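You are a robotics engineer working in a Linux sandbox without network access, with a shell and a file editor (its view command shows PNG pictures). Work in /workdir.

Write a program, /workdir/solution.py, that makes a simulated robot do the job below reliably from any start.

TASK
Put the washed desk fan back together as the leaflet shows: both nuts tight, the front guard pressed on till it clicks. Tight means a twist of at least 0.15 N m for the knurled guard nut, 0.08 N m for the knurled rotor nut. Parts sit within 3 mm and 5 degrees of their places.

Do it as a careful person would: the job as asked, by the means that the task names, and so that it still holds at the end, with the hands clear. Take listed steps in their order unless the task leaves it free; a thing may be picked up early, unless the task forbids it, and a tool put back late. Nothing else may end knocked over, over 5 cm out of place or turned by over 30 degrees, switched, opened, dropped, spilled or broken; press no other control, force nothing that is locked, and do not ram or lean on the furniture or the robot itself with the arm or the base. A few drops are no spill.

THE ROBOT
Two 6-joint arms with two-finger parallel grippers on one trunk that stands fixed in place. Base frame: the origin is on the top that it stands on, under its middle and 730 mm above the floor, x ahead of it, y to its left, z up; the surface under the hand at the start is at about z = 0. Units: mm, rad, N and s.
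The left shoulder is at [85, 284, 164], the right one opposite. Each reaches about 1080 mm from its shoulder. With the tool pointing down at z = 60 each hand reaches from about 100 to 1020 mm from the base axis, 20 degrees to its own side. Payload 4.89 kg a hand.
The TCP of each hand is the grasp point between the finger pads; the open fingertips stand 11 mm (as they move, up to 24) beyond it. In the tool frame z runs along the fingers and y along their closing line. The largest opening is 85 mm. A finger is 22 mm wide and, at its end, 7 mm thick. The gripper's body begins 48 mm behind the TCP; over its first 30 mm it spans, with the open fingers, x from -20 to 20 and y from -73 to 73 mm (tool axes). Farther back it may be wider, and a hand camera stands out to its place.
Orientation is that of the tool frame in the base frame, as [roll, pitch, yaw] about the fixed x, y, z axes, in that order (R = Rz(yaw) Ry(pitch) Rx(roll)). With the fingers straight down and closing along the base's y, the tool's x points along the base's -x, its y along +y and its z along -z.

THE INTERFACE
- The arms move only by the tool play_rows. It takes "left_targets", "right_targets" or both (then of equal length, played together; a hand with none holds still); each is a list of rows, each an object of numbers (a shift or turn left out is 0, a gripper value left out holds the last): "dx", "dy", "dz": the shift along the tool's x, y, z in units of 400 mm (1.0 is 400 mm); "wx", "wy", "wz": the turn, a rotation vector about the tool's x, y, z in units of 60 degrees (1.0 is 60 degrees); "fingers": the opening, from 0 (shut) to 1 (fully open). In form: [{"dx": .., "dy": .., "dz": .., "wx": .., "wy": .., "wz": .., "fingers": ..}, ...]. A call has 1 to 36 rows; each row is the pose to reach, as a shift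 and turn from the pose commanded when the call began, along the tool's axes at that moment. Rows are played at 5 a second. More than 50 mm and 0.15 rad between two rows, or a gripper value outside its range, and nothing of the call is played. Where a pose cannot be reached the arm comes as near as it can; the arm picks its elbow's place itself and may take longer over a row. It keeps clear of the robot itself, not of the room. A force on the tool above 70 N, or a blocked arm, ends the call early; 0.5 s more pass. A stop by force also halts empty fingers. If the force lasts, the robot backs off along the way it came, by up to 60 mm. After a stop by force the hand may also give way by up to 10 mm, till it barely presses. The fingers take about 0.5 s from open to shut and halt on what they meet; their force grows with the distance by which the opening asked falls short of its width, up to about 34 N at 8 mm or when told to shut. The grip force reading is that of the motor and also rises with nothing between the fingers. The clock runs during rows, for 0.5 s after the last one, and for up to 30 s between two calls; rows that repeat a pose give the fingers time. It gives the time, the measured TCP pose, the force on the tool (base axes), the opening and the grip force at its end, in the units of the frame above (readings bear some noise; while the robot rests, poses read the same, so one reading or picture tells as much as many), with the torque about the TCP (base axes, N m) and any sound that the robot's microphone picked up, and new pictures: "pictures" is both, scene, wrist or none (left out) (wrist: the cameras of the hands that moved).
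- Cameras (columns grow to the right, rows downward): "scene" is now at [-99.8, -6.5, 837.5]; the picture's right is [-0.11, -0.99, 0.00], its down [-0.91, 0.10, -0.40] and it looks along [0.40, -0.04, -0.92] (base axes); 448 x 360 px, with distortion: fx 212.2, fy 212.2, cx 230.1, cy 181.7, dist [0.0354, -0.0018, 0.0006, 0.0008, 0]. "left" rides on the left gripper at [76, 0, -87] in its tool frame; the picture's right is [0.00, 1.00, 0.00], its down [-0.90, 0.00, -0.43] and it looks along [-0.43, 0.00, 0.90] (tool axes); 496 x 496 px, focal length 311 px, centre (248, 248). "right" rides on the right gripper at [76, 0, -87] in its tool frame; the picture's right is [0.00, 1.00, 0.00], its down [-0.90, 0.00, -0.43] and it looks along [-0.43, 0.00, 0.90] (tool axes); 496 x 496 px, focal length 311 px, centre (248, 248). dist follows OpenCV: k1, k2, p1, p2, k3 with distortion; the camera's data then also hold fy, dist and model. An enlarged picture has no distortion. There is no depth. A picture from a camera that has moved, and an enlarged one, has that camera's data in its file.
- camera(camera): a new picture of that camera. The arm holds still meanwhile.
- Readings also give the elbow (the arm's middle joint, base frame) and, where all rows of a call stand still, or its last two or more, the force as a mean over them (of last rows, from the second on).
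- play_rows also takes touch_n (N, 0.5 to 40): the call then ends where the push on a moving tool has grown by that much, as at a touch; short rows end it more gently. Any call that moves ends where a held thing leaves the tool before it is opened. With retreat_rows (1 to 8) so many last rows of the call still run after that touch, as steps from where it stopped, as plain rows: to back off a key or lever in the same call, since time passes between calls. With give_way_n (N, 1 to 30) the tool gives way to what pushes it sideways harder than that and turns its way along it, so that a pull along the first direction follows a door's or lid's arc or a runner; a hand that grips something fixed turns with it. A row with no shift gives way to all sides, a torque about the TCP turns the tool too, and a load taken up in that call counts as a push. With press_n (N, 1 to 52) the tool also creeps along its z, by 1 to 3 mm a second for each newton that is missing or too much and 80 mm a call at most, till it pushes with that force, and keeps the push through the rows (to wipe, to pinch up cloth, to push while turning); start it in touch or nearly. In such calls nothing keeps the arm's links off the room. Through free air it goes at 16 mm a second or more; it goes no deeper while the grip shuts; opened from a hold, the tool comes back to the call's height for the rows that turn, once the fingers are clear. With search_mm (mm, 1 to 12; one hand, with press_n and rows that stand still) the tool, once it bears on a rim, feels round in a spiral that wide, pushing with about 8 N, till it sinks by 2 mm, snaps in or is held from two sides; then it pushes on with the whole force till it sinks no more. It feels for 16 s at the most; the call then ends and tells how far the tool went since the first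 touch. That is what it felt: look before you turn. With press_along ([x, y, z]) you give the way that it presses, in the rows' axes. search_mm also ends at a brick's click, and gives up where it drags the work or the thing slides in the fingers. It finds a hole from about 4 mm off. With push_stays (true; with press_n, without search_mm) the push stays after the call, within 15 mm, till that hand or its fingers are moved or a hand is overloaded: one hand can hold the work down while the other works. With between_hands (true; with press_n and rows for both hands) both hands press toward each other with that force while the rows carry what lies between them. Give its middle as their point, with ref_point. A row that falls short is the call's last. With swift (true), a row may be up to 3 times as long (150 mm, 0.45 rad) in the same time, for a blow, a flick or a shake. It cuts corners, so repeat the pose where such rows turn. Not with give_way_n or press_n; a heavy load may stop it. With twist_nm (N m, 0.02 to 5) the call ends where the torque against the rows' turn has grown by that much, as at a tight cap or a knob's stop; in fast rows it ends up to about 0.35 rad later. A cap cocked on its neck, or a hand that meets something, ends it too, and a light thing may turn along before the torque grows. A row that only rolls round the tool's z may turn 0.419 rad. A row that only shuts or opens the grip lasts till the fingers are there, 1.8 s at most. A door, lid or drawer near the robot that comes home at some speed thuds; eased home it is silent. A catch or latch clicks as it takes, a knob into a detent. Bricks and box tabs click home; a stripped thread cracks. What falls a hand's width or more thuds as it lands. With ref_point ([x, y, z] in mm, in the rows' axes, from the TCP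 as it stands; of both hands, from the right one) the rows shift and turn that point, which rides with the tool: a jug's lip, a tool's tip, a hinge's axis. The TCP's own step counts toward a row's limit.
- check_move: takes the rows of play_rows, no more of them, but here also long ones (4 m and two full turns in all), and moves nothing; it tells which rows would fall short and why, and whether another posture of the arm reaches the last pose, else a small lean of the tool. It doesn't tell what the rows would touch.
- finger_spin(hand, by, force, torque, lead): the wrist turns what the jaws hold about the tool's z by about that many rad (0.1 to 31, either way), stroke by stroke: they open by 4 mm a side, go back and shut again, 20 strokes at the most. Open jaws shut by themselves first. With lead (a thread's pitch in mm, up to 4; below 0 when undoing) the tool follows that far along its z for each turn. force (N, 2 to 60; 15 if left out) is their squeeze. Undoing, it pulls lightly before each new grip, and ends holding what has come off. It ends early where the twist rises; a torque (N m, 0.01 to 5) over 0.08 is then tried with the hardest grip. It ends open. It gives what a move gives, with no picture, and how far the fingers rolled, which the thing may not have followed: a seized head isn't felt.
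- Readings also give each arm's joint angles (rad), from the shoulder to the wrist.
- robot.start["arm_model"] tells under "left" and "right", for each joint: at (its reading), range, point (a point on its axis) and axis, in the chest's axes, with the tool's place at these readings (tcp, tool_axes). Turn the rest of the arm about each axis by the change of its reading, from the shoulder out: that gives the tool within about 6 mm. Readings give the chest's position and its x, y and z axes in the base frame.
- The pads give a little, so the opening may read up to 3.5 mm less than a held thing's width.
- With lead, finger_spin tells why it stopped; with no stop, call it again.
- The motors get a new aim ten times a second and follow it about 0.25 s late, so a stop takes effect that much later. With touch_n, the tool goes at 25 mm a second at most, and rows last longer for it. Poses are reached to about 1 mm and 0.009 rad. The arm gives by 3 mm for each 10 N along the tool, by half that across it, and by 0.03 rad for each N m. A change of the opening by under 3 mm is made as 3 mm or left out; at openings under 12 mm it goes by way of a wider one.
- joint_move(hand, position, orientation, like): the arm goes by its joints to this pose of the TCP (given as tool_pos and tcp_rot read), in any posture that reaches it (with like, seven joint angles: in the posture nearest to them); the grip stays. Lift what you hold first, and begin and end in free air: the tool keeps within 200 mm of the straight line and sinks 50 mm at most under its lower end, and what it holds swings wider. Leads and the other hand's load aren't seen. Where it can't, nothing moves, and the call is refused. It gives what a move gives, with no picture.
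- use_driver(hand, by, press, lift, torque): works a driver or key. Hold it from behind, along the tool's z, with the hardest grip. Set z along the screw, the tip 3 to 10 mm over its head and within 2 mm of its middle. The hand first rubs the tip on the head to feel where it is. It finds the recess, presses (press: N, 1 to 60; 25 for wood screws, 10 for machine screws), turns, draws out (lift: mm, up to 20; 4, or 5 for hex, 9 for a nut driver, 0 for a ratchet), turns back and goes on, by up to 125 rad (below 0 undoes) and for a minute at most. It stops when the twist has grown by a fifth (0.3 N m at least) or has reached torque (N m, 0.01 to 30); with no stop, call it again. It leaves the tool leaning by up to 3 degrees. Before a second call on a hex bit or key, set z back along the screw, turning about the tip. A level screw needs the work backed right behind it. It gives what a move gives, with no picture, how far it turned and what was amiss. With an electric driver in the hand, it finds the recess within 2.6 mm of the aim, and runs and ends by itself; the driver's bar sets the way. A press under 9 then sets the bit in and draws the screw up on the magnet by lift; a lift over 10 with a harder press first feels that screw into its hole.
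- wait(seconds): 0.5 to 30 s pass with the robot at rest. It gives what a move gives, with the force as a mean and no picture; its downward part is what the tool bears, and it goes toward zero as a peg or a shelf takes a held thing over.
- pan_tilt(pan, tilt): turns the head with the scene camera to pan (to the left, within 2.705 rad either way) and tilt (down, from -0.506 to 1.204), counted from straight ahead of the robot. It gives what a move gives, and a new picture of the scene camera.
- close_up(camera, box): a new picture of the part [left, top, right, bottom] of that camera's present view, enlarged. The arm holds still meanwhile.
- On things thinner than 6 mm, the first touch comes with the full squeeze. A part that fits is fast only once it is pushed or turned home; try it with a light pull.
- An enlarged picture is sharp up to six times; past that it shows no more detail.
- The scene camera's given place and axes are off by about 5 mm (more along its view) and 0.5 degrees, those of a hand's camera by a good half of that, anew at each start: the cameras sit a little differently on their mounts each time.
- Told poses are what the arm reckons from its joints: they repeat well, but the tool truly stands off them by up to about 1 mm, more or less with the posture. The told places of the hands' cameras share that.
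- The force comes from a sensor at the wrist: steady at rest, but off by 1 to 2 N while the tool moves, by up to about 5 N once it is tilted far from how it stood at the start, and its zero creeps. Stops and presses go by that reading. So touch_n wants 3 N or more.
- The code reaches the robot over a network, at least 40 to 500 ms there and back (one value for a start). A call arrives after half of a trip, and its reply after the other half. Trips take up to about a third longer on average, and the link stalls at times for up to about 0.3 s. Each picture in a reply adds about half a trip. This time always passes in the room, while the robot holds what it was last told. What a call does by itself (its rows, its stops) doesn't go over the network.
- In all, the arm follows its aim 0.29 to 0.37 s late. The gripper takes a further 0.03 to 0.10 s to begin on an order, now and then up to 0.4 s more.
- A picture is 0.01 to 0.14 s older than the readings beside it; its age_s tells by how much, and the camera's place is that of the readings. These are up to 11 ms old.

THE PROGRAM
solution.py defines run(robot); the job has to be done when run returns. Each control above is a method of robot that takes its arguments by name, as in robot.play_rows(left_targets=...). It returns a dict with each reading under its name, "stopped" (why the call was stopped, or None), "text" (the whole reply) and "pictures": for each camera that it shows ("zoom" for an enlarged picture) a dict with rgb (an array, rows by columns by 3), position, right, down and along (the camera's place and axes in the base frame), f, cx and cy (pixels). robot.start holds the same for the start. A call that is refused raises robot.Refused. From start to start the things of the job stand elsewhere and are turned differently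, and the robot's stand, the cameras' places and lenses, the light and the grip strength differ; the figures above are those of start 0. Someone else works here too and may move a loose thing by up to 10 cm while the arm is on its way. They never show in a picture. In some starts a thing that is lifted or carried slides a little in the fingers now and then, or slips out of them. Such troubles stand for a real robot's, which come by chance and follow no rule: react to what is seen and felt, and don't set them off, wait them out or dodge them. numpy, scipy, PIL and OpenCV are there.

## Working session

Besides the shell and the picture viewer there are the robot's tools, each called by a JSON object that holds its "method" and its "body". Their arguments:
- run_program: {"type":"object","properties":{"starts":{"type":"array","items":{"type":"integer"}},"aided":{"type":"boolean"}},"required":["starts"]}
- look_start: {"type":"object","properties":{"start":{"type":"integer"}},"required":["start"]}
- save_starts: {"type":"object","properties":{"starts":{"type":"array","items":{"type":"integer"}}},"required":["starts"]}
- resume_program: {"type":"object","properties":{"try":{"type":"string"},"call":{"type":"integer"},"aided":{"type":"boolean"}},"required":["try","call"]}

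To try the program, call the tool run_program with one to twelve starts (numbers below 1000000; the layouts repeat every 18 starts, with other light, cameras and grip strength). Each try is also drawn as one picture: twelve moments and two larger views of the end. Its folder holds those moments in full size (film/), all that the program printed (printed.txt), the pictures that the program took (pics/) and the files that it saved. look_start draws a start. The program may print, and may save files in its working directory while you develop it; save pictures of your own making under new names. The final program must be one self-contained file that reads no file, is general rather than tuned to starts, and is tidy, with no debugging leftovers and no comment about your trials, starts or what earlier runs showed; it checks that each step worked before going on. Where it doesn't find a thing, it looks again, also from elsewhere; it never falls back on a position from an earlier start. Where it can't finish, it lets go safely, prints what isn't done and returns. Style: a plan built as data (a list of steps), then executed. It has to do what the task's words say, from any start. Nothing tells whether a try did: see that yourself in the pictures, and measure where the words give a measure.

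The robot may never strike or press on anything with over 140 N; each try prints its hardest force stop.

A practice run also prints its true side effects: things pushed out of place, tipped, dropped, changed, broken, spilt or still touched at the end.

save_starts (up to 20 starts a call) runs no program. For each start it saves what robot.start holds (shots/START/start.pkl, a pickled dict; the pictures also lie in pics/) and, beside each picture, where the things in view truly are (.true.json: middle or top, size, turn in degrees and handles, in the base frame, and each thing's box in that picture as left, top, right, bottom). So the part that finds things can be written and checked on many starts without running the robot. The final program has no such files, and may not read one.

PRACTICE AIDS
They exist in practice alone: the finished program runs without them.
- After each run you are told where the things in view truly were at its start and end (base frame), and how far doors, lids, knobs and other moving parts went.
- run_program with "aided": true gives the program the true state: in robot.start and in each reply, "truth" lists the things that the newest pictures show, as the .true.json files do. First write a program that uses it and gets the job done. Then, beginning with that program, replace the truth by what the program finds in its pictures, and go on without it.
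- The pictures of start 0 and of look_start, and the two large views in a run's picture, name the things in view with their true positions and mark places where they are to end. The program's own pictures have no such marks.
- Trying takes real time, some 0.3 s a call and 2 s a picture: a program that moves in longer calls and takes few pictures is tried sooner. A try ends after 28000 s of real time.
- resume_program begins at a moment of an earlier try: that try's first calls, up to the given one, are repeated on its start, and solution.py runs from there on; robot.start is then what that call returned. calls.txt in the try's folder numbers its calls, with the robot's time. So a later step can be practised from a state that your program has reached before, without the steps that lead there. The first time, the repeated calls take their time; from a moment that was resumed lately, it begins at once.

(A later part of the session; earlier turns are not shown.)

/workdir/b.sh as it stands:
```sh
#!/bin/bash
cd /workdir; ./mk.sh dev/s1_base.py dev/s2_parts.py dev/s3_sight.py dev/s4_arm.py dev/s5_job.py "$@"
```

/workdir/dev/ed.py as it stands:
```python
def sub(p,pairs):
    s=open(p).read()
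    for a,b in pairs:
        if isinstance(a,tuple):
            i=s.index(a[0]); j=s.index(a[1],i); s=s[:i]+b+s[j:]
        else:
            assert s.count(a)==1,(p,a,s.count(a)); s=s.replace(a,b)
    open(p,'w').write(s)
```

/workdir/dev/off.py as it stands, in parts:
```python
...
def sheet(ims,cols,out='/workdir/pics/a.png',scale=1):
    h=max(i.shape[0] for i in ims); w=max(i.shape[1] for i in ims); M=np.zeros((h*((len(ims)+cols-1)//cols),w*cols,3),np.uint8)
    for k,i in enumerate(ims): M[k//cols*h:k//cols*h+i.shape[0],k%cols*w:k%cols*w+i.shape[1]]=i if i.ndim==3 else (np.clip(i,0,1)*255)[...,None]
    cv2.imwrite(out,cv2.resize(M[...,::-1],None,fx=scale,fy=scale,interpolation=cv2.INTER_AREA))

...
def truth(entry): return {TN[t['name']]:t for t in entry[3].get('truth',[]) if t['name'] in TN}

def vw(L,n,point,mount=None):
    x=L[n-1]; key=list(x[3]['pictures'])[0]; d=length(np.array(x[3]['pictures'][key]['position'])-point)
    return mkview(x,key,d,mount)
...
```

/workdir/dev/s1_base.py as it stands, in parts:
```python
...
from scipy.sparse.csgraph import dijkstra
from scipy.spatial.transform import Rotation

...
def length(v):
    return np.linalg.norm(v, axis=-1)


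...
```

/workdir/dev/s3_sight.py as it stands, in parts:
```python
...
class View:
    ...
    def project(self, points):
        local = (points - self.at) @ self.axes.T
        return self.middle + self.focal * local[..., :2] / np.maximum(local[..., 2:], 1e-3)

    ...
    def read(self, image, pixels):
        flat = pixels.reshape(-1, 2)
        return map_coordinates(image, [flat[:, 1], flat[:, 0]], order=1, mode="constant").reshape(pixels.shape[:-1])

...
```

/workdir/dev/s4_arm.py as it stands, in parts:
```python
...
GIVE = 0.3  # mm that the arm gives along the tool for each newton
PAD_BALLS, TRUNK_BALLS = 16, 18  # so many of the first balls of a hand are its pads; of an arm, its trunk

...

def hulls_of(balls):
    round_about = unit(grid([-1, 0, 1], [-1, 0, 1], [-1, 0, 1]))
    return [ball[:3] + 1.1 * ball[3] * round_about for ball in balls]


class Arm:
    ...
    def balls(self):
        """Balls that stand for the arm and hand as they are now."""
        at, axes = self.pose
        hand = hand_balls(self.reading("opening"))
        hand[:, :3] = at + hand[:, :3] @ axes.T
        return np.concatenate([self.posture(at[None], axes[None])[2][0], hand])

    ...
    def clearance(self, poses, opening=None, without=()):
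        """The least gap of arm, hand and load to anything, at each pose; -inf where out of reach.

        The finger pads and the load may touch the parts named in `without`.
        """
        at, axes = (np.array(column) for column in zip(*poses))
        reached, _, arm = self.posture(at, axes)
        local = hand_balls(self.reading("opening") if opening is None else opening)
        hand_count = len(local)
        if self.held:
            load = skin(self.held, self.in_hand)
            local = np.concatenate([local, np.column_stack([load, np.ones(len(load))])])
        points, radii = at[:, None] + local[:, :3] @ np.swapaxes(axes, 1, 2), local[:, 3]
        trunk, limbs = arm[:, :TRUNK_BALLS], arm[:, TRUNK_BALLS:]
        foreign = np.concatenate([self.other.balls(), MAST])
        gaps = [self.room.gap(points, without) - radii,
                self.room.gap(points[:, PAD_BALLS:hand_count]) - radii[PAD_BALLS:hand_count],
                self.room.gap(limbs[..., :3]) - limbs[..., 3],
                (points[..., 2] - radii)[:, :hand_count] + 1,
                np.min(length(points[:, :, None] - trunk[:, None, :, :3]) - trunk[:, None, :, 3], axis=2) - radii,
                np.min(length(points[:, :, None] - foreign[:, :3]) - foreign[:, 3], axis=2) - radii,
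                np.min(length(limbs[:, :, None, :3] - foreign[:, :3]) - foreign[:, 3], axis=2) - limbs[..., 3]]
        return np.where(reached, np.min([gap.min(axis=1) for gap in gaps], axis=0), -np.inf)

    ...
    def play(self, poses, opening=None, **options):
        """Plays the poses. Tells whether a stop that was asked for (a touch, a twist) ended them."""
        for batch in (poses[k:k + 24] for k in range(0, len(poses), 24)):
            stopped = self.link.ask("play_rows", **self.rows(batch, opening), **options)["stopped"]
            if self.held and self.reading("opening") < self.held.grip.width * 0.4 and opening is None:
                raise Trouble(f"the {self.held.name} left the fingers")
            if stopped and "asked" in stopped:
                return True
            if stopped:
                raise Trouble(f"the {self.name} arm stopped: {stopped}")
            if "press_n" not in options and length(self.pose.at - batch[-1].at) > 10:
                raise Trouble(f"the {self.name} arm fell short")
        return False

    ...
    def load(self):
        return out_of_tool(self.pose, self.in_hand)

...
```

{"method": "run_program", "body": {"starts": [71,72,73,74,75,76,77,78], "aided": true}}

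```text
start 71: the program ran to its end; ended at 1349 s after 819 calls; force stops 0; side effects: df rear was dropped, not set down; df front was dropped, not set down; picture: runs/035_start71/film.png
truly, at the start (base frame, mm): desk fan stand middle [368.0, -11.0, 83.0], turned 144.0 degrees; white back guard middle [360.0, 199.0, 20.0], turned -82.0 degrees; fan rotor middle [442.0, -453.0, 13.0], turned -55.0 degrees; knurled guard nut middle [255.0, 343.0, 7.0], turned -66.0 degrees; knurled rotor nut middle [417.0, 358.0, 10.0], turned -48.0 degrees; blue front guard middle [440.0, -236.0, 30.0], turned 86.0 degrees; leaflet middle [613.0, 140.0, 133.0], turned -90.0 degrees; domino middle [630.0, -265.0, 4.0], turned 10.0 degrees; harmonica middle [590.0, -415.0, 11.0], turned -98.0 degrees; pack of cards middle [680.0, -380.0, 10.0], turned -78.0 degrees; domino middle [650.0, -200.0, 4.0], turned -69.0 degrees; domino middle [690.0, -245.0, 4.0], turned -20.0 degrees; domino middle [705.0, -310.0, 4.0], turned 5.0 degrees; succulent middle [675.0, -500.0, 53.0], turned -90.0 degrees; domino middle [645.0, -130.0, 4.0], turned -122.0 degrees; domino middle [705.0, -185.0, 4.0], turned -104.0 degrees
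truly, at the end (base frame, mm): desk fan stand middle [363.0, -6.0, 83.0], turned 144.0 degrees; white back guard middle [364.0, -6.0, 125.0], turned -134.0 degrees; fan rotor middle [370.0, -6.0, 140.0], turned 4.0 degrees; knurled guard nut middle [363.0, -6.0, 114.0], turned -141.0 degrees; knurled rotor nut middle [363.0, -6.0, 163.0], turned -125.0 degrees; blue front guard middle [511.0, -237.0, 30.0], turned -39.0 degrees
back guard: forced drop over
rotor: forced drop over
rotor: there is no room to put the rotor down
front guard: forced drop over
front guard: the front guard is not found
front guard: the front guard is not found
front guard: the front guard is not found
front guard: the front guard is not found
Not done: front guard
sim time 1348.5 calls 819

start 72: the program did not end by itself; ended at 986 s after 562 calls; force stops 0; side effects: df rotor is still touched; picture: runs/035_start72/film.png
truly, at the start (base frame, mm): desk fan stand middle [326.0, 62.0, 83.0], turned 120.0 degrees; white back guard middle [265.0, 250.0, 20.0], turned -90.0 degrees; fan rotor middle [215.0, -360.0, 13.0], turned -164.0 degrees; knurled guard nut middle [119.0, 276.0, 7.0], turned -124.0 degrees; knurled rotor nut middle [269.0, 405.0, 10.0], turned 94.0 degrees; blue front guard middle [234.0, -133.0, 30.0], turned -90.0 degrees; leaflet middle [524.0, 255.0, 133.0], turned -90.0 degrees; domino middle [550.0, -150.0, 4.0], turned -69.0 degrees; domino middle [530.0, -215.0, 4.0], turned 10.0 degrees; domino middle [590.0, -195.0, 4.0], turned -20.0 degrees; domino middle [605.0, -135.0, 4.0], turned -104.0 degrees; domino middle [545.0, -80.0, 4.0], turned -122.0 degrees; domino middle [600.0, -65.0, 4.0], turned -82.0 degrees; domino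 middle [605.0, -260.0, 4.0], turned 5.0 degrees; pack of cards middle [580.0, -330.0, 10.0], turned -78.0 degrees; nail brush middle [545.0, 555.0, 17.0], turned -10.0 degrees
truly, at the end (base frame, mm): desk fan stand middle [323.0, 62.0, 83.0], turned 122.0 degrees; white back guard middle [323.0, 62.0, 125.0], turned -153.0 degrees; fan rotor middle [349.0, 53.0, 237.0], turned -82.0 degrees; knurled guard nut middle [323.0, 62.0, 114.0], turned -107.0 degrees; knurled rotor nut middle [269.0, 405.0, 10.0], turned 94.0 degrees; blue front guard middle [234.0, -133.0, 30.0], turned -90.0 degrees; leaflet middle [524.0, 255.0, 133.0], turned -90.0 degrees; domino middle [545.0, -80.0, 4.0], turned -122.0 degrees; domino middle [600.0, -65.0, 4.0], turned -82.0 degrees; domino middle [550.0, -150.0, 4.0], turned -69.0 degrees; domino middle [605.0, -135.0, 4.0], turned -104.0 degrees; domino middle [530.0, -215.0, 4.0], turned 10.0 degrees; domino middle [590.0, -195.0, 4.0], turned -20.0 degrees; harmonica middle [490.0, -365.0, 11.0], turned -98.0 degrees
back guard: forced drop over
back guard: the back guard left the fingers
rotor: the rotor left the fingers
rotor: forced drop over
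rotor: the fingers did not shut on the rotor
rotor: the rotor is out of reach

start 73: the program did not end by itself; ended at 1070 s after 663 calls; force stops 0; side effects: df rotor is still touched; picture: runs/035_start73/film.png
truly, at the start (base frame, mm): desk fan stand middle [260.0, 127.0, 83.0], turned -93.0 degrees; white back guard middle [225.0, 304.0, 20.0], turned -84.0 degrees; fan rotor middle [137.0, -270.0, 13.0], turned -94.0 degrees; knurled guard nut middle [197.0, 496.0, 7.0], turned -61.0 degrees; knurled rotor nut middle [279.0, 487.0, 10.0], turned -4.0 degrees; blue front guard middle [269.0, -68.0, 30.0], turned -96.0 degrees; domino middle [545.0, -30.0, 4.0], turned -122.0 degrees; leaflet middle [519.0, 254.0, 133.0], turned -86.0 degrees; domino middle [550.0, -100.0, 4.0], turned -69.0 degrees; nail brush middle [545.0, 605.0, 17.0], turned -10.0 degrees; domino middle [600.0, -15.0, 4.0], turned -82.0 degrees; domino middle [530.0, -165.0, 4.0], turned 10.0 degrees; domino middle [605.0, -85.0, 4.0], turned -104.0 degrees; domino middle [590.0, -145.0, 4.0], turned -20.0 degrees
truly, at the end (base frame, mm): desk fan stand middle [258.0, 127.0, 83.0], turned -94.0 degrees; white back guard middle [257.0, 127.0, 125.0], turned -156.0 degrees; fan rotor middle [253.0, 124.0, 195.0], turned -139.0 degrees; knurled guard nut middle [258.0, 127.0, 114.0], turned -163.0 degrees; knurled rotor nut middle [279.0, 487.0, 10.0], turned -4.0 degrees; blue front guard middle [268.0, -71.0, 30.0], turned -96.0 degrees; leaflet middle [520.0, 254.0, 133.0], turned -86.0 degrees; domino middle [545.0, -30.0, 4.0], turned -122.0 degrees; domino middle [600.0, -15.0, 4.0], turned -82.0 degrees; domino middle [550.0, -100.0, 4.0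], turned -69.0 degrees; stand fan plug middle [649.0, -590.0, 190.0], turned -90.0 degrees; harmonica middle [490.0, -315.0, 11.0], turned -98.0 degrees
back guard: forced drop over
rotor: forced drop over
rotor: the fingers do not get round the rotor
rotor: the fingers do not get round the rotor
rotor: the fingers do not get round the rotor
rotor: the fingers do not get round the rotor
rotor: the fingers do not get round the rotor
rotor: the left arm stopped: stopped in row 8 (left hand): it sank and bears again, or is held from two sides; the commanded pose is now the measured one

start 74: the program ran to its end; ended at 1394 s after 827 calls; force stops 0; side effects: none; picture: runs/035_start74/film.png
truly, at the start (base frame, mm): desk fan stand middle [323.0, 64.0, 83.0], turned -90.0 degrees; white back guard middle [290.0, 245.0, 20.0], turned -87.0 degrees; fan rotor middle [382.0, -373.0, 13.0], turned -24.0 degrees; knurled rotor nut middle [370.0, 433.0, 10.0], turned -60.0 degrees; blue front guard middle [328.0, -142.0, 30.0], turned -114.0 degrees; leaflet middle [525.0, 265.0, 133.0], turned -89.0 degrees; domino middle [595.0, -80.0, 4.0], turned -122.0 degrees; domino middle [600.0, -150.0, 4.0], turned -69.0 degrees; domino middle [655.0, -135.0, 4.0], turned -104.0 degrees; domino middle [580.0, -215.0, 4.0], turned 10.0 degrees; domino middle [650.0, -65.0, 4.0], turned -82.0 degrees; domino middle [640.0, -195.0, 4.0], turned -20.0 degrees; domino middle [655.0, -260.0, 4.0], turned 5.0 degrees; nail brush middle [595.0, 555.0, 17.0], turned -10.0 degrees; pack of cards middle [630.0, -330.0, 10.0], turned -78.0 degrees; harmonica middle [540.0, -365.0, 11.0], turned -98.0 degrees
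truly, at the end (base frame, mm): desk fan stand middle [320.0, 69.0, 83.0], turned -90.0 degrees; white back guard middle [320.0, 69.0, 125.0], turned 169.0 degrees; fan rotor middle [324.0, 75.0, 140.0], turned 53.0 degrees; knurled guard nut middle [320.0, 69.0, 114.0], turned -80.0 degrees; knurled rotor nut middle [320.0, 69.0, 163.0], turned -120.0 degrees; blue front guard middle [370.0, -194.0, 30.0], turned 124.0 degrees; leaflet middle [525.0, 265.0, 133.0], turned -89.0 degrees
back guard: forced drop over
rotor: forced drop over
front guard: forced drop over
front guard: the front guard is not found
front guard: the front guard is not found
front guard: the front guard is not found
front guard: the front guard is not found
front guard: the front guard is not found
Not done: front guard
sim time 1394.0 calls 827

start 75: the program ran to its end; ended at 1073 s after 776 calls; force stops 0; side effects: none; picture: runs/035_start75/film.png
truly, at the start (base frame, mm): desk fan stand middle [215.0, 7.0, 83.0], turned -88.0 degrees; white back guard middle [272.0, 208.0, 20.0], turned -90.0 degrees; fan rotor middle [214.0, -400.0, 13.0], turned -101.0 degrees; knurled guard nut middle [112.0, 230.0, 7.0], turned -118.0 degrees; knurled rotor nut middle [293.0, 381.0, 10.0], turned -19.0 degrees; blue front guard middle [307.0, -182.0, 30.0], turned -90.0 degrees; leaflet middle [485.0, 160.0, 133.0], turned -92.0 degrees; domino middle [550.0, -200.0, 4.0], turned -69.0 degrees; domino middle [530.0, -265.0, 4.0], turned 10.0 degrees; domino middle [590.0, -245.0, 4.0], turned -20.0 degrees; domino middle [545.0, -130.0, 4.0], turned -122.0 degrees; domino middle [605.0, -185.0, 4.0], turned -104.0 degrees; domino middle [600.0, -115.0, 4.0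], turned -82.0 degrees; domino middle [605.0, -310.0, 4.0], turned 5.0 degrees; pack of cards middle [580.0, -380.0, 10.0], turned -78.0 degrees; harmonica middle [490.0, -415.0, 11.0], turned -98.0 degrees
truly, at the end (base frame, mm): desk fan stand middle [213.0, 9.0, 83.0], turned -88.0 degrees; white back guard middle [213.0, 9.0, 125.0], turned 169.0 degrees; fan rotor middle [328.0, -446.0, 13.0], turned 144.0 degrees; knurled guard nut middle [213.0, 9.0, 114.0], turned -160.0 degrees; knurled rotor nut middle [293.0, 381.0, 10.0], turned -19.0 degrees; blue front guard middle [307.0, -183.0, 30.0], turned -90.0 degrees; leaflet middle [487.0, 160.0, 133.0], turned -91.0 degrees
back guard: forced drop over
rotor: forced drop over
rotor: the fingers do not get round the rotor
rotor: the fingers do not get round the rotor
rotor: the fingers do not get round the rotor
rotor: the fingers do not get round the rotor
rotor: the fingers do not get round the rotor
rotor: the fingers do not get round the rotor
rotor: the fingers do not get round the rotor
rotor: the fingers do not get round the rotor
Not done: rotor, rotor nut, front guard
sim time 1072.8 calls 776

start 76: the program ran to its end; ended at 796 s after 895 calls; force stops 0; side effects: none; picture: runs/035_start76/film.png
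truly, at the start (base frame, mm): desk fan stand middle [209.0, -51.0, 83.0], turned 174.0 degrees; white back guard middle [195.0, 150.0, 20.0], turned -75.0 degrees; knurled guard nut middle [250.0, 327.0, 7.0], turned -81.0 degrees; knurled rotor nut middle [361.0, 295.0, 10.0], turned -147.0 degrees; blue front guard middle [260.0, -247.0, 30.0], turned -87.0 degrees; leaflet middle [506.0, 199.0, 133.0], turned -90.0 degrees; succulent middle [575.0, -550.0, 53.0], turned -90.0 degrees; pack of cards middle [580.0, -430.0, 10.0], turned -78.0 degrees; domino middle [605.0, -360.0, 4.0], turned 5.0 degrees; harmonica middle [490.0, -465.0, 11.0], turned -98.0 degrees; domino middle [530.0, -315.0, 4.0], turned 10.0 degrees; domino middle [590.0, -295.0, 4.0], turned -20.0 degrees; domino middle [550.0, -250.0, 4.0], turned -69.0 degrees; domino middle [600.0, -165.0, 4.0], turned -82.0 degrees; domino middle [605.0, -235.0, 4.0], turned -104.0 degrees; domino middle [545.0, -180.0, 4.0], turned -122.0 degrees
truly, at the end (base frame, mm): desk fan stand middle [209.0, -51.0, 83.0], turned 174.0 degrees; white back guard middle [247.0, 69.0, 31.0], turned -127.0 degrees; fan rotor middle [224.0, -460.0, 13.0], turned -41.0 degrees; knurled guard nut middle [250.0, 327.0, 7.0], turned -81.0 degrees; knurled rotor nut middle [361.0, 295.0, 10.0], turned -147.0 degrees; blue front guard middle [260.0, -247.0, 30.0], turned -87.0 degrees; leaflet middle [506.0, 199.0, 133.0], turned -90.0 degrees
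back guard: forced drop over
back guard: the back guard is not found
back guard: the back guard is out of reach
back guard: the back guard is not found
back guard: the back guard is not found
back guard: the back guard is not found
back guard: the back guard is not found
back guard: the back guard is out of reach
back guard: the back guard is not found
back guard: the back guard is out of reach
back guard: the back guard is out of reach
back guard: the back guard is out of reach
Not done: back guard, guard nut, rotor, rotor nut, front guard
sim time 795.8 calls 895

start 77: the program ran to its end; ended at 1140 s after 1009 calls; force stops 0; side effects: none; picture: runs/035_start77/film.png
truly, at the start (base frame, mm): desk fan stand middle [470.0, -84.0, 83.0], turned -178.0 degrees; white back guard middle [318.0, 296.0, 20.0], turned -79.0 degrees; fan rotor middle [396.0, -298.0, 13.0], turned -72.0 degrees; knurled guard nut middle [297.0, 460.0, 7.0], turned -88.0 degrees; knurled rotor nut middle [390.0, 429.0, 10.0], turned 9.0 degrees; blue front guard middle [234.0, -63.0, 30.0], turned -72.0 degrees; leaflet middle [543.0, 344.0, 133.0], turned -88.0 degrees; domino middle [595.0, -30.0, 4.0], turned -122.0 degrees; domino middle [650.0, -15.0, 4.0], turned -82.0 degrees; harmonica middle [540.0, -315.0, 11.0], turned -98.0 degrees; domino middle [580.0, -165.0, 4.0], turned 10.0 degrees; pack of cards middle [630.0, -280.0, 10.0], turned -78.0 degrees; domino middle [655.0, -210.0, 4.0], turned 5.0 degrees; succulent middle [625.0, -400.0, 53.0], turned -90.0 degrees; domino middle [640.0, -145.0, 4.0], turned -20.0 degrees; domino middle [600.0, -100.0, 4.0], turned -69.0 degrees
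truly, at the end (base frame, mm): desk fan stand middle [470.0, -84.0, 83.0], turned -178.0 degrees; white back guard middle [455.0, 36.0, 32.0], turned -126.0 degrees; fan rotor middle [396.0, -298.0, 13.0], turned -72.0 degrees; knurled guard nut middle [297.0, 460.0, 7.0], turned -88.0 degrees; knurled rotor nut middle [390.0, 429.0, 10.0], turned 9.0 degrees; blue front guard middle [234.0, -63.0, 30.0], turned -72.0 degrees; leaflet middle [543.0, 344.0, 133.0], turned -88.0 degrees
back guard: forced drop over
back guard: the back guard is not found
back guard: the back guard is not found
back guard: the back guard is not found
back guard: the back guard is not found
back guard: the back guard is not found
back guard: the back guard is not found
back guard: the back guard is not found
back guard: the back guard is not found
back guard: the back guard is not found
back guard: the back guard is not found
back guard: the back guard is not found
Not done: back guard, guard nut, rotor, rotor nut, front guard
sim time 1139.5 calls 1009

start 78: the program ran to its end; ended at 1597 s after 841 calls; force stops 0; side effects: none; picture: runs/035_start78/film.png
truly, at the start (base frame, mm): desk fan stand middle [233.0, -25.0, 83.0], turned -87.0 degrees; white back guard middle [265.0, 150.0, 20.0], turned -90.0 degrees; fan rotor middle [375.0, -504.0, 13.0], turned 89.0 degrees; knurled guard nut middle [221.0, 308.0, 7.0], turned 63.0 degrees; knurled rotor nut middle [300.0, 351.0, 10.0], turned -90.0 degrees; blue front guard middle [292.0, -280.0, 30.0], turned -91.0 degrees; leaflet middle [490.0, 172.0, 133.0], turned -91.0 degrees; domino middle [530.0, -315.0, 4.0], turned 10.0 degrees; domino middle [550.0, -250.0, 4.0], turned -69.0 degrees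; domino middle [590.0, -295.0, 4.0], turned -20.0 degrees; domino middle [545.0, -180.0, 4.0], turned -122.0 degrees; domino middle [605.0, -235.0, 4.0], turned -104.0 degrees; domino middle [605.0, -360.0, 4.0], turned 5.0 degrees; domino middle [600.0, -165.0, 4.0], turned -82.0 degrees; pack of cards middle [580.0, -430.0, 10.0], turned -78.0 degrees; harmonica middle [490.0, -465.0, 11.0], turned -98.0 degrees
truly, at the end (base frame, mm): desk fan stand middle [230.0, -18.0, 83.0], turned -88.0 degrees; white back guard middle [230.0, -17.0, 125.0], turned -158.0 degrees; fan rotor middle [223.0, -20.0, 140.0], turned -156.0 degrees; knurled guard nut middle [230.0, -18.0, 114.0], turned -24.0 degrees; knurled rotor nut middle [230.0, -18.0, 163.0], turned -136.0 degrees; blue front guard middle [373.0, -289.0, 30.0], turned 109.0 degrees; leaflet middle [490.0, 172.0, 133.0], turned -91.0 degrees
back guard: forced drop over
rotor: forced drop over
front guard: forced drop over
front guard: the front guard is not found
front guard: the front guard is not found
front guard: the front guard is not found
front guard: the front guard is not found
front guard: the front guard is not found
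Not done: front guard
sim time 1596.7 calls 841
```

```bash
cd /workdir && for s in 72 73; do tail -3 runs/035_start$s/printed.txt | cut -c1-200; tail -8 runs/035_start$s/trace.txt | cut -c1-190; tail -2 runs/035_start$s/calls.txt | cut -c1-200; ls runs/035_start$s; done; for s in 71 72 73 74 75 76 77 78; do echo "== $s"; awk '/DROP/{print; n=$4" "$5; sub(/ \[.*/,"",n); w=1; next} w&&/T\[/&&index($0,n){print; w=0}' runs/035_start$s/trace.txt | sed 's/  */ /g' | cut -c1-170; done
```

```text
rotor: forced drop over
rotor: the fingers did not shut on the rotor
rotor: the rotor is out of reach
[556 t973]     < find_near rotor [338.6  62.2 145.9] 47.5deg s0.81 d0.56 T[348.1  59.6 151. ] tilt 50 yaw -82.0
[556 t973]    < refit rotor [338.6  62.2 145.9] 47.5deg s0.81  d0.56 T[348.1  59.6 151. ] tilt 50 yaw -82.0 
[558 t976]     < find_near rotor [338.7  62.6 145.9] 47.5deg s0.80 d0.53 T[348.1  59.6 151. ] tilt 50 yaw -82.0
[558 t976]    < refit rotor [338.7  62.6 145.9] 47.5deg s0.80  d0.53 T[348.1  59.6 151. ] tilt 50 yaw -82.0 
[560 t981]   > lift left
[562 t986]    < find_near rotor [337.8  63.1 231.4] 48.7deg s0.87 d0.49 T[348.1  59.6 237. ] tilt 50 yaw -82.0
[562 t986]   < measure_load in hand [ 4.8  0.6 42.6] [-8.8 -0.6] open 35.6 
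[562 t986]   > put_down left
561 985.5 s play_rows
562 985.8 s close_up
calls.txt
film
film.png
pics
printed.txt
solution.py
states.pkl
trace.txt
rotor: the fingers do not get round the rotor
rotor: the fingers do not get round the rotor
rotor: the left arm stopped: stopped in row 8 (left hand): it sank and bears again, or is held from two sides; the commanded pose is now the measured one
[662 t1068]     stop stopped in row 8 (left hand): it sank and bears again, or is held from [263.  130.1 193.9] [-0.4, -1.0, 0.3] yaw -173.1
[662 t1068]    ! press the left arm stopped: stopped in row 8 (left hand): it sank and bears again, or is held from two sides; the commanded pose is now the measured one
[662 t1068]   ! lower the left arm stopped: stopped in row 8 (left hand): it sank and bears again, or is held from two sides; the commanded pose is now the measured one
[662 t1068]  ! put_on the left arm stopped: stopped in row 8 (left hand): it sank and bears again, or is held from two sides; the commanded pose is now the measured one
[662 t1068] ! attempt the left arm stopped: stopped in row 8 (left hand): it sank and bears again, or is held from two sides; the commanded pose is now the measured one
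[662 t1068] > let_go 
[662 t1068]  > lift left
[663 t1070]  > put_down left
662 1068.2 s play_rows
663 1070.4 s play_rows
calls.txt
film
film.png
pics
printed.txt
solution.py
states.pkl
trace.txt
== 71
[83 t83] DROP over back guard [ 7. 46.7 185.5]
[296 t533] DROP over rotor [ 57.2 -87.2 186.5]
[550 t1101] DROP over front guard [ 1.1 -0.3 194.2]
== 72
[82 t101] DROP over back guard [ -7.2 48. 186.8]
[371 t722] DROP over rotor [ -0.3 -0.3 187.3]
== 73
[87 t97] DROP over back guard [ 0.8 0.4 186.1]
[304 t581] DROP over rotor [ 44.9 -66.8 186.5]
== 74
[86 t96] DROP over back guard [ 0.6 0.4 187. ]
[317 t612] DROP over rotor [ 53. -87.5 186. ]
[505 t1071] DROP over front guard [ 0.2 -0.7 195.3]
== 75
[84 t80] DROP over back guard [ 22.5 39.6 187.5]
[314 t540] DROP over rotor [ 41. -34.7 187.9]
== 76
[82 t82] DROP over back guard [ 0.6 -0.5 186.7]
== 77
[85 t104] DROP over back guard [ 0. -0.3 187.7]
== 78
[85 t114] DROP over back guard [ 14.2 40. 187.6]
[299 t652] DROP over rotor [ -0.6 -0.3 187.3]
[526 t1208] DROP over front guard [ 27.8 -44.7 195. ]
```

```bash
cd /workdir && python3 - <<'E'
exec(open('dev/ed.py').read())
sub('dev/s1_base.py',[('from scipy.spatial.transform','from scipy.spatial.distance import cdist\nfrom scipy.spatial.transform')])
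sub('dev/s4_arm.py',[
('''def hulls_of(balls):''','''def gap_to_balls(points, balls):
    return np.min(cdist(points.reshape(-1, 3), balls[:, :3]) - balls[:, 3], axis=1).reshape(points.shape[:-1])


def hulls_of(balls):'''),
('''        at, axes = (np.array(column) for column in zip(*poses))
        reached, _, arm''','''        if len(poses) > BATCH:
            return np.concatenate([self.clearance(poses[k:k + BATCH], opening, without)
                                   for k in range(0, len(poses), BATCH)])
        at, axes = (np.array(column) for column in zip(*poses))
        reached, _, arm'''),
('''                np.min(length(points[:, :, None] - foreign[:, :3]) - foreign[:, 3], axis=2) - radii,
                np.min(length(limbs[:, :, None, :3] - foreign[:, :3]) - foreign[:, 3], axis=2) - limbs[..., 3]]''',
'''                gap_to_balls(points, foreign) - radii,
                gap_to_balls(limbs[..., :3], foreign) - limbs[..., 3]]'''),
('PAD_BALLS, TRUNK_BALLS =','BATCH = 100  # poses checked at once\nPAD_BALLS, TRUNK_BALLS ='),
('''            if stopped and "asked" in stopped:''','''            if stopped and ("asked" in stopped or "search_mm" in options):'''),
('(a touch, a twist)','(a touch, a twist, a find)'),
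])
E
cat > dev/t66.py <<'E'
exec(open('/workdir/dev/off.py').read())
ims=[]
for s,name in ((71,'front guard'),(74,'front guard'),(78,'front guard'),(75,'rotor'),(76,'back guard'),(77,'back guard')):
    L=load(f'/workdir/runs/035_start{s}'); best=None
    for x in L[::-1][:150]:
        t=truth(x).get(name)
        if t and x[1]=='camera':
            c=np.array(t['centre'],float); v=vw(L,x[0],c); u=v.project(c); m=min(*u,*(496-u))
            if best is None or m>best[0]: best=(m,v,u,t)
    m,v,u,t=best; print(s,t['centre'],t['tilt']); u=np.clip(u,90,406).astype(int); ims.append(cv2.resize(np.array(v.rgb)[u[1]-90:u[1]+90,u[0]-90:u[0]+90],None,fx=1.6,fy=1.6))
sheet(ims,3)
E
python3 dev/t66.py; for s in 71 72 73 74 75 78; do echo "== $s"; grep -E "DROP|find_fallen|> set_aside|> lower|> check" runs/035_start$s/trace.txt | sed 's/  */ /g; s/|.*T\[/T[/' | cut -c1-150 | grep -A2 "DROP" | grep -v "^--" | head -9; done
```

```text
71 [511.0, -237.0, 30.0] 180
74 [370.0, -194.0, 30.0] 180
78 [373.0, -289.0, 30.0] 180
75 [331.0, -443.0, 13.0] 180
76 [247.0, 69.0, 31.0] 9
77 [455.0, 36.0, 32.0] 10
== 71
[83 t83] DROP over back guard [ 7. 46.7 185.5]
[141 t148] > lower left back guard
[151 t160] > check left back guard
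[296 t533] DROP over rotor [ 57.2 -87.2 186.5]
[419 t753] > lower right rotor
[423 t762] > check right rotor
[550 t1101] DROP over front guard [ 1.1 -0.3 194.2]
[583 t1138] < find_fallen front guard T[ 511. -237. 30.] tilt 180 yaw -39.0 
[647 t1196] < find_fallen front guard T[ 511. -237. 30.] tilt 180 yaw -39.0 
== 72
[82 t101] DROP over back guard [ -7.2 48. 186.8]
[186 t241] > lower left back guard
[191 t249] > check left back guard
[371 t722] DROP over rotor [ -0.3 -0.3 187.3]
[404 t768] < find_fallen rotor T[344.8 54.7 152. ] tilt 50 yaw -97.0 cpu2.4
[493 t890] < find_fallen rotor T[348.1 59.6 151. ] tilt 50 yaw -82.0 cpu2.3
== 73
[87 t97] DROP over back guard [ 0.8 0.4 186.1]
[134 t149] < find_fallen back guard [259.5 127.3 105.2] 0.3deg s0.76 d0.39 T[260. 126. 105.] tilt 0 yaw -154.0 cpu2.0
[145 t165] > lower left back guard
[304 t581] DROP over rotor [ 44.9 -66.8 186.5]
[655 t1053] > lower left rotor
== 74
[86 t96] DROP over back guard [ 0.6 0.4 187. ]
[125 t142] < find_fallen back guard [326.5 67.6 116.7] 19.4deg s0.72 d0.36 T[333. 72. 135.] tilt 21 yaw -114.0 cpu2.1
[125 t142] > set_aside back guard
[317 t612] DROP over rotor [ 53. -87.5 186. ]
[386 t718] > lower right rotor
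[390 t727] > check right rotor
[505 t1071] DROP over front guard [ 0.2 -0.7 195.3]
[538 t1111] < find_fallen front guard T[ 370. -194. 30.] tilt 180 yaw 124.0 
[598 t1172] < find_fallen front guard T[ 370. -194. 30.] tilt 180 yaw 124.0 
== 75
[84 t80] DROP over back guard [ 22.5 39.6 187.5]
[141 t143] > lower left back guard
[146 t150] > check left back guard
[314 t540] DROP over rotor [ 41. -34.7 187.9]
== 78
[85 t114] DROP over back guard [ 14.2 40. 187.6]
[143 t199] > lower left back guard
[148 t207] > check left back guard
[299 t652] DROP over rotor [ -0.6 -0.3 187.3]
[334 t702] < find_fallen rotor [231.1 -20.6 161.6] 52.5deg s0.60 d0.25 T[234.7 -29.8 171. ] tilt 54 yaw -178.0 cpu2.6
[334 t702] > set_aside rotor
[526 t1208] DROP over front guard [ 27.8 -44.7 195. ]
[561 t1257] < find_fallen front guard T[ 373. -289. 30.] tilt 180 yaw 109.0 
[621 t1332] < find_fallen front guard T[ 373. -289. 30.] tilt 180 yaw 109.0 
```

View /workdir/pics/a.png

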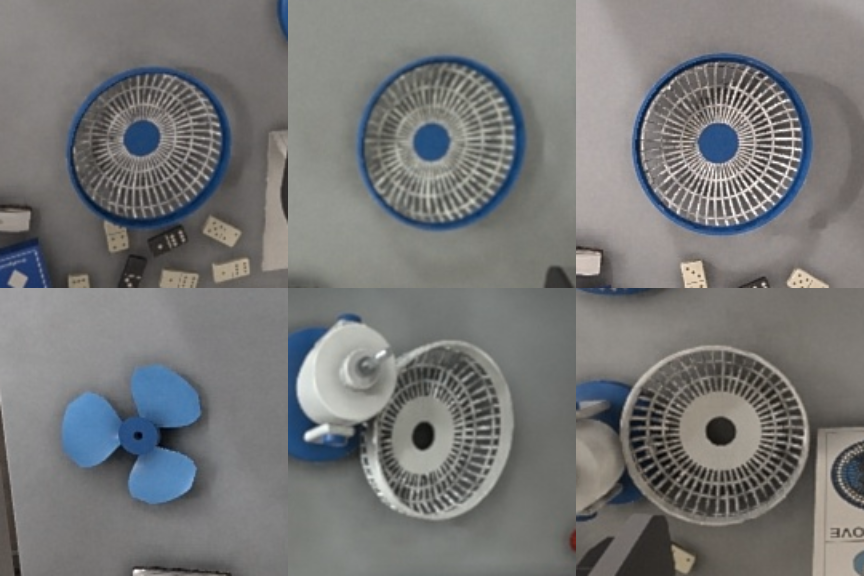

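```bash
cd /workdir && ls && cat b.sh && wc -l dev/s*.py && cat dev/s1_base.py dev/s2_parts.py
```

```text
__pycache__
b.sh
bak
dev
m.sh
mk.sh
mont.py
p.sh
pics
runs
shots
solution.py
start0
t.sh
tab.py
#!/bin/bash
cd /workdir; ./mk.sh dev/s1_base.py dev/s2_parts.py dev/s3_sight.py dev/s4_arm.py dev/s5_job.py "$@"
   99 dev/s1_base.py
  135 dev/s2_parts.py
  343 dev/s3_sight.py
  392 dev/s4_arm.py
  521 dev/s5_job.py
    1 dev/start.py
   16 dev/stats.py
 1507 total
"""Puts the washed desk fan back together: back guard, guard nut, rotor, rotor nut, front guard.

Units are mm, rad, N and N m. Places are in the robot's base frame unless a name says otherwise.
"""
from collections import namedtuple
from contextlib import suppress
from functools import cache
from itertools import islice, product

import cv2
import numpy as np
from scipy.ndimage import map_coordinates
from scipy.sparse.csgraph import dijkstra
from scipy.spatial.distance import cdist
from scipy.spatial.transform import Rotation

UP = np.array([0.0, 0.0, 1.0])
TOOL_DOWN = np.diag([-1.0, 1.0, -1.0])

Pose = namedtuple("Pose", "at axes")  # of a TCP
Place = namedtuple("Place", "foot axis")  # of a round part: the middle of its underside, and its own up


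class Trouble(Exception):
    """Something did not go as meant; the step is taken up again from what is then seen."""


class NoWay(Trouble):
    """The arm has no clear way to where it was to go, and has not moved."""


def length(v):
    return np.linalg.norm(v, axis=-1)


def dot(a, b):
    return np.sum(a * b, axis=-1)


def unit(v):
    return v / (length(v)[..., None] + 1e-12)


def turn(rotvec):
    return Rotation.from_rotvec(rotvec).as_matrix()


def turn_between(first, second):
    """The rotation vector, in the first axes, that leads to the second."""
    return Rotation.from_matrix(first.T @ second).as_rotvec()


def angle_between(a, b):
    return np.arccos(np.clip(dot(a, b), -1, 1))


def lean_of(axis):
    """The shortest rotation vector that takes UP to the axis."""
    return unit(np.cross(UP, axis) + [1e-9, 0, 0]) * angle_between(UP, axis)[..., None]


def tool_axes(yaw, lean=0.0, axis=UP):
    """A tool that points against the axis, turned about it, then leaned about its closing line."""
    return turn(lean_of(axis)) @ turn(UP * yaw) @ TOOL_DOWN @ turn([0, lean, 0])


def upright(at, z=0.0):
    return Place(np.array([at[0], at[1], z], float), UP)


def shifted(pose, by):
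    return Pose(pose.at + by, pose.axes)


def backed_off(pose, by):
    return shifted(pose, -by * pose.axes[:, 2])


def apart(poses, pose):
    """How far each of the poses is from the one; a turn counts 100 mm a radian."""
    at, axes = map(np.array, zip(*poses))
    return length(at - pose.at) + 100 * length(turn_between(pose.axes, axes))


def into_tool(pose, place):
    return Place((place.foot - pose.at) @ pose.axes, place.axis @ pose.axes)


def out_of_tool(pose, place):
    return Place(pose.at + pose.axes @ place.foot, pose.axes @ place.axis)


def spokes(axis, count):
    """Evenly spread directions at right angles to each axis: [..., count, 3]."""
    angles = (np.arange(count) + 0.5) * 2 * np.pi / count
    flat = np.stack([np.cos(angles), np.sin(angles), 0 * angles], axis=-1)
    return flat @ np.swapaxes(turn(lean_of(axis)), -1, -2)


# --------------------------------------------------------------------------------------------
# The parts. All are round, so each is told by radii and by heights over its own underside.
# --------------------------------------------------------------------------------------------

# A ring of material.
Ring = namedtuple("Ring", "inner outer low high")
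# A circle along which about this share of the picture has this look.
Patch = namedtuple("Patch", "look radius z share")
# A circular edge. "faces" is +1 for an upper edge and -1 for a lower one. "wall" is +1 on an outer
# wall, -1 in a hole and 0 where it shows only with its face. The look is stronger on the part's
# side. A crease shows all round. A knurled edge swings in and out by "wave", LOBES times a turn.
Edge = namedtuple("Edge", "look radius z faces wall crease wave", defaults=(1, False, 0))
LOBES = 12
# The fingers close on a wall of this width, this far from the axis, between these two heights.
Grip = namedtuple("Grip", "width opening offset low high")
# On the fan, the underside first meets its guide at the height "entry", comes to "rest" when it is
# set on, and ends at "seat".
Part = namedtuple("Part", "name radius height solid patches edges grip entry rest seat")

STAND = Part(
    "stand", 66, 165,
    solid=[Ring(0, 66, 0, 15), Ring(0, 56, 0, 100), Ring(0, 15, 100, 121), Ring(0, 5, 121, 165)],
    patches=[Patch("blue", 57, 12, 0.7), Patch("blue", 76, 0, 0), Patch("white", 27, 105, 0.9),
             Patch("blue", 27, 105, 0)],
    edges=[Edge("blue", 64.1, 2.6, -1), Edge("blue", 64.4, 12.3, 1), Edge("light", 37.8, 104.3, 1),
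           Edge("any", 15, 118.8, 1, crease=True), Edge("any", 7.5, 120.1, -1),
           Edge("any", 7.5, 127.3, 1, crease=True), Edge("any", 4.05, 153.8, -1),
           Edge("any", 3.05, 165, 1, crease=True)],
    grip=None, entry=0, rest=0, seat=0)
BACK_GUARD = Part(
    "back guard", 86, 40,
    solid=[Ring(16, 86, 0, 3), Ring(80, 86, 0, 40)],
    patches=[Patch("wires", 58, 10, 1), Patch("wires", 72, 20, 1), Patch("wires", 102, 20, 0),
             Patch("white", 29, 3, 0.9), Patch("blue", 10, 3, 0), Patch("blue", 58, 10, 0)],
    edges=[Edge("light", 85.25, 39.6, 1, crease=True), Edge("light", 81.8, 40.4, 1, -1, crease=True),
           Edge("light", 40.05, 3.4, 1, crease=True), Edge("light", 15.35, 3.3, 1, -1, crease=True)],
    grip=Grip(3, 24, 84, 27, 40), entry=121, rest=105, seat=105)
GUARD_NUT = Part(
    "guard nut", 24, 13,
    solid=[Ring(14, 24, 0, 13)],
    patches=[Patch("dark", 19, 12, 1), Patch("dark", 35, 5, 0), Patch("blue", 19, 12, 0)],
    edges=[Edge("dark", 23.9, -0.15, -1), Edge("dark", 23.35, 12.9, 1, wave=0.75),
           Edge("any", 14.85, 13, 1, 0, wave=0.5), Edge("any", 15.6, 0, -1, -1, crease=True), Edge("any", 24, 0, -1, 0)],
    grip=Grip(47, 62, 0, 2.5, 13), entry=121, rest=115, seat=108)
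ROTOR = Part(
    "rotor", 70, 26,
    solid=[Ring(4, 18, 0, 26), Ring(18, 70, 0, 18)],
    patches=[Patch("navy", 11, 26, 1), Patch("blue", 32, 10, 0.7), Patch("blue", 52, 10, 0.6),
             Patch("navy", 52, 10, 0), Patch("blue", 80, 10, 0)],
    edges=[Edge("deep", 17.95, 24.2, 1), Edge("any", 18.05, 24.25, 1, crease=True),
           Edge("any", 16.6, 26, 1, crease=True), Edge("any", 4.33, 25.8, 1, -1, crease=True),
           Edge("deep", 17.5, -0.9, -1)],
    grip=Grip(36, 50, 0, 18, 26), entry=165, rest=127, seat=127)
ROTOR_NUT = Part(
    "rotor nut", 16, 20,
    solid=[Ring(0, 16, 0, 20)],
    patches=[Patch("red", 8, 14, 1), Patch("red", 28, 8, 0)],
    edges=[Edge("red", 15.8, -0.45, -1), Edge("red", 15.1, 17.3, 1), Edge("any", 15.05, 17.35, 1, crease=True),
           Edge("any", 15.8, 0, -1, 0), Edge("any", 4.1, 0, -1, 0)],
    grip=Grip(32, 48, 0, 5, 20), entry=165, rest=161, seat=153)
FRONT_GUARD = Part(
    "front guard", 90, 59,
    solid=[Ring(0, 22, 40, 59), Ring(22, 60, 36, 45), Ring(60, 80, 20, 42), Ring(80, 90, 0, 28)],
    patches=[Patch("blue", 12, 59, 1), Patch("wires", 45, 44, 1), Patch("wires", 68, 38, 1),
             Patch("blue", 38, 44, 0), Patch("wires", 108, 10, 0)],
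    edges=[Edge("blue", 21.45, 55.6, 1), Edge("blue", 22.05, 44.75, -1), Edge("blue", 89.7, 9, 1),
           Edge("blue", 89.2, 1, -1)],
    grip=Grip(43, 56, 0, 46.5, 59), entry=148, rest=139, seat=138)
PARTS = {part.name: part for part in (STAND, BACK_GUARD, GUARD_NUT, ROTOR, ROTOR_NUT, FRONT_GUARD)}

# The leaflet stands like a tent: its width, its height, and how far its ridge and its back lie
# behind its front foot.
LEAFLET_WIDTH, LEAFLET_HEIGHT, LEAFLET_RIDGE, LEAFLET_DEPTH = 420, 265, 133, 193


def skin(part, place):
    """Points on the corners of a part's rings."""
    corners = {(ring.outer, z) for ring in part.solid for z in (ring.low, ring.high)}
    return np.concatenate([place.foot + z * place.axis + r * spokes(place.axis, max(8, int(r / 2.6)))
                           for r, z in sorted(corners)])


def lying(part, spot, axis):
    """The Place of a part that lies on the spot, upright, upside down or on its side as the axis has it."""
    axis = np.sign(axis[2]) * UP if abs(axis[2]) > 0.7 else unit(axis * [1, 1, 0])
    return Place(spot + (part.height / 2 if axis[2] else part.radius) * UP - part.height / 2 * axis, axis)


def postures(part, spot):
    """The ways in which the part may have come to lie on the spot after a fall."""
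    return [lying(part, spot, axis) for axis in ([UP, -UP, *spokes(UP, 8)] if part.radius < 30 else [UP])]


def spot_under(part, place):
    """The point of the table under the part's middle."""
    return (place.foot + part.height / 2 * place.axis) * [1, 1, 0]


def lowest(part, place):
    return skin(part, place)[:, 2].min()


def gap_to_part(points, part, place):
    offset = points - place.foot
    z = offset @ place.axis
    r = np.sqrt(np.maximum(dot(offset, offset) - z * z, 0))
    return np.min([np.hypot(np.maximum(np.maximum(ring.inner - r, r - ring.outer), 0),
                            np.maximum(np.maximum(ring.low - z, z - ring.high), 0))
                   for ring in part.solid], axis=0)


class Room:
    """What is known of the table and the things on it."""

    def __init__(self):
        self.places = {}
        self.leaflet = None  # Pose of the middle of its front foot; x points to its back
        self.left_wall = np.inf

    def gap(self, points, without=()):
        """How far each point is from the nearest thing other than the table."""
        gaps = [self.left_wall - points[..., 1]]
        gaps += [gap_to_part(points, PARTS[name], place)
                 for name, place in self.places.items() if name not in without]
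        if self.leaflet is not None:
            back, side, z = np.moveaxis((points - self.leaflet.at) @ self.leaflet.axes, -1, 0)
            rear = LEAFLET_DEPTH - LEAFLET_RIDGE
            gaps.append(np.max([
                (z * LEAFLET_RIDGE - back * LEAFLET_HEIGHT) / np.hypot(LEAFLET_RIDGE, LEAFLET_HEIGHT),
                (z * rear + (back - LEAFLET_DEPTH) * LEAFLET_HEIGHT) / np.hypot(rear, LEAFLET_HEIGHT),
                np.abs(side) - LEAFLET_WIDTH / 2, z - LEAFLET_HEIGHT], axis=0))
            gaps.append(self.leaflet.at[0] + LEAFLET_DEPTH - points[..., 0])
        return np.min(gaps, axis=0)
```

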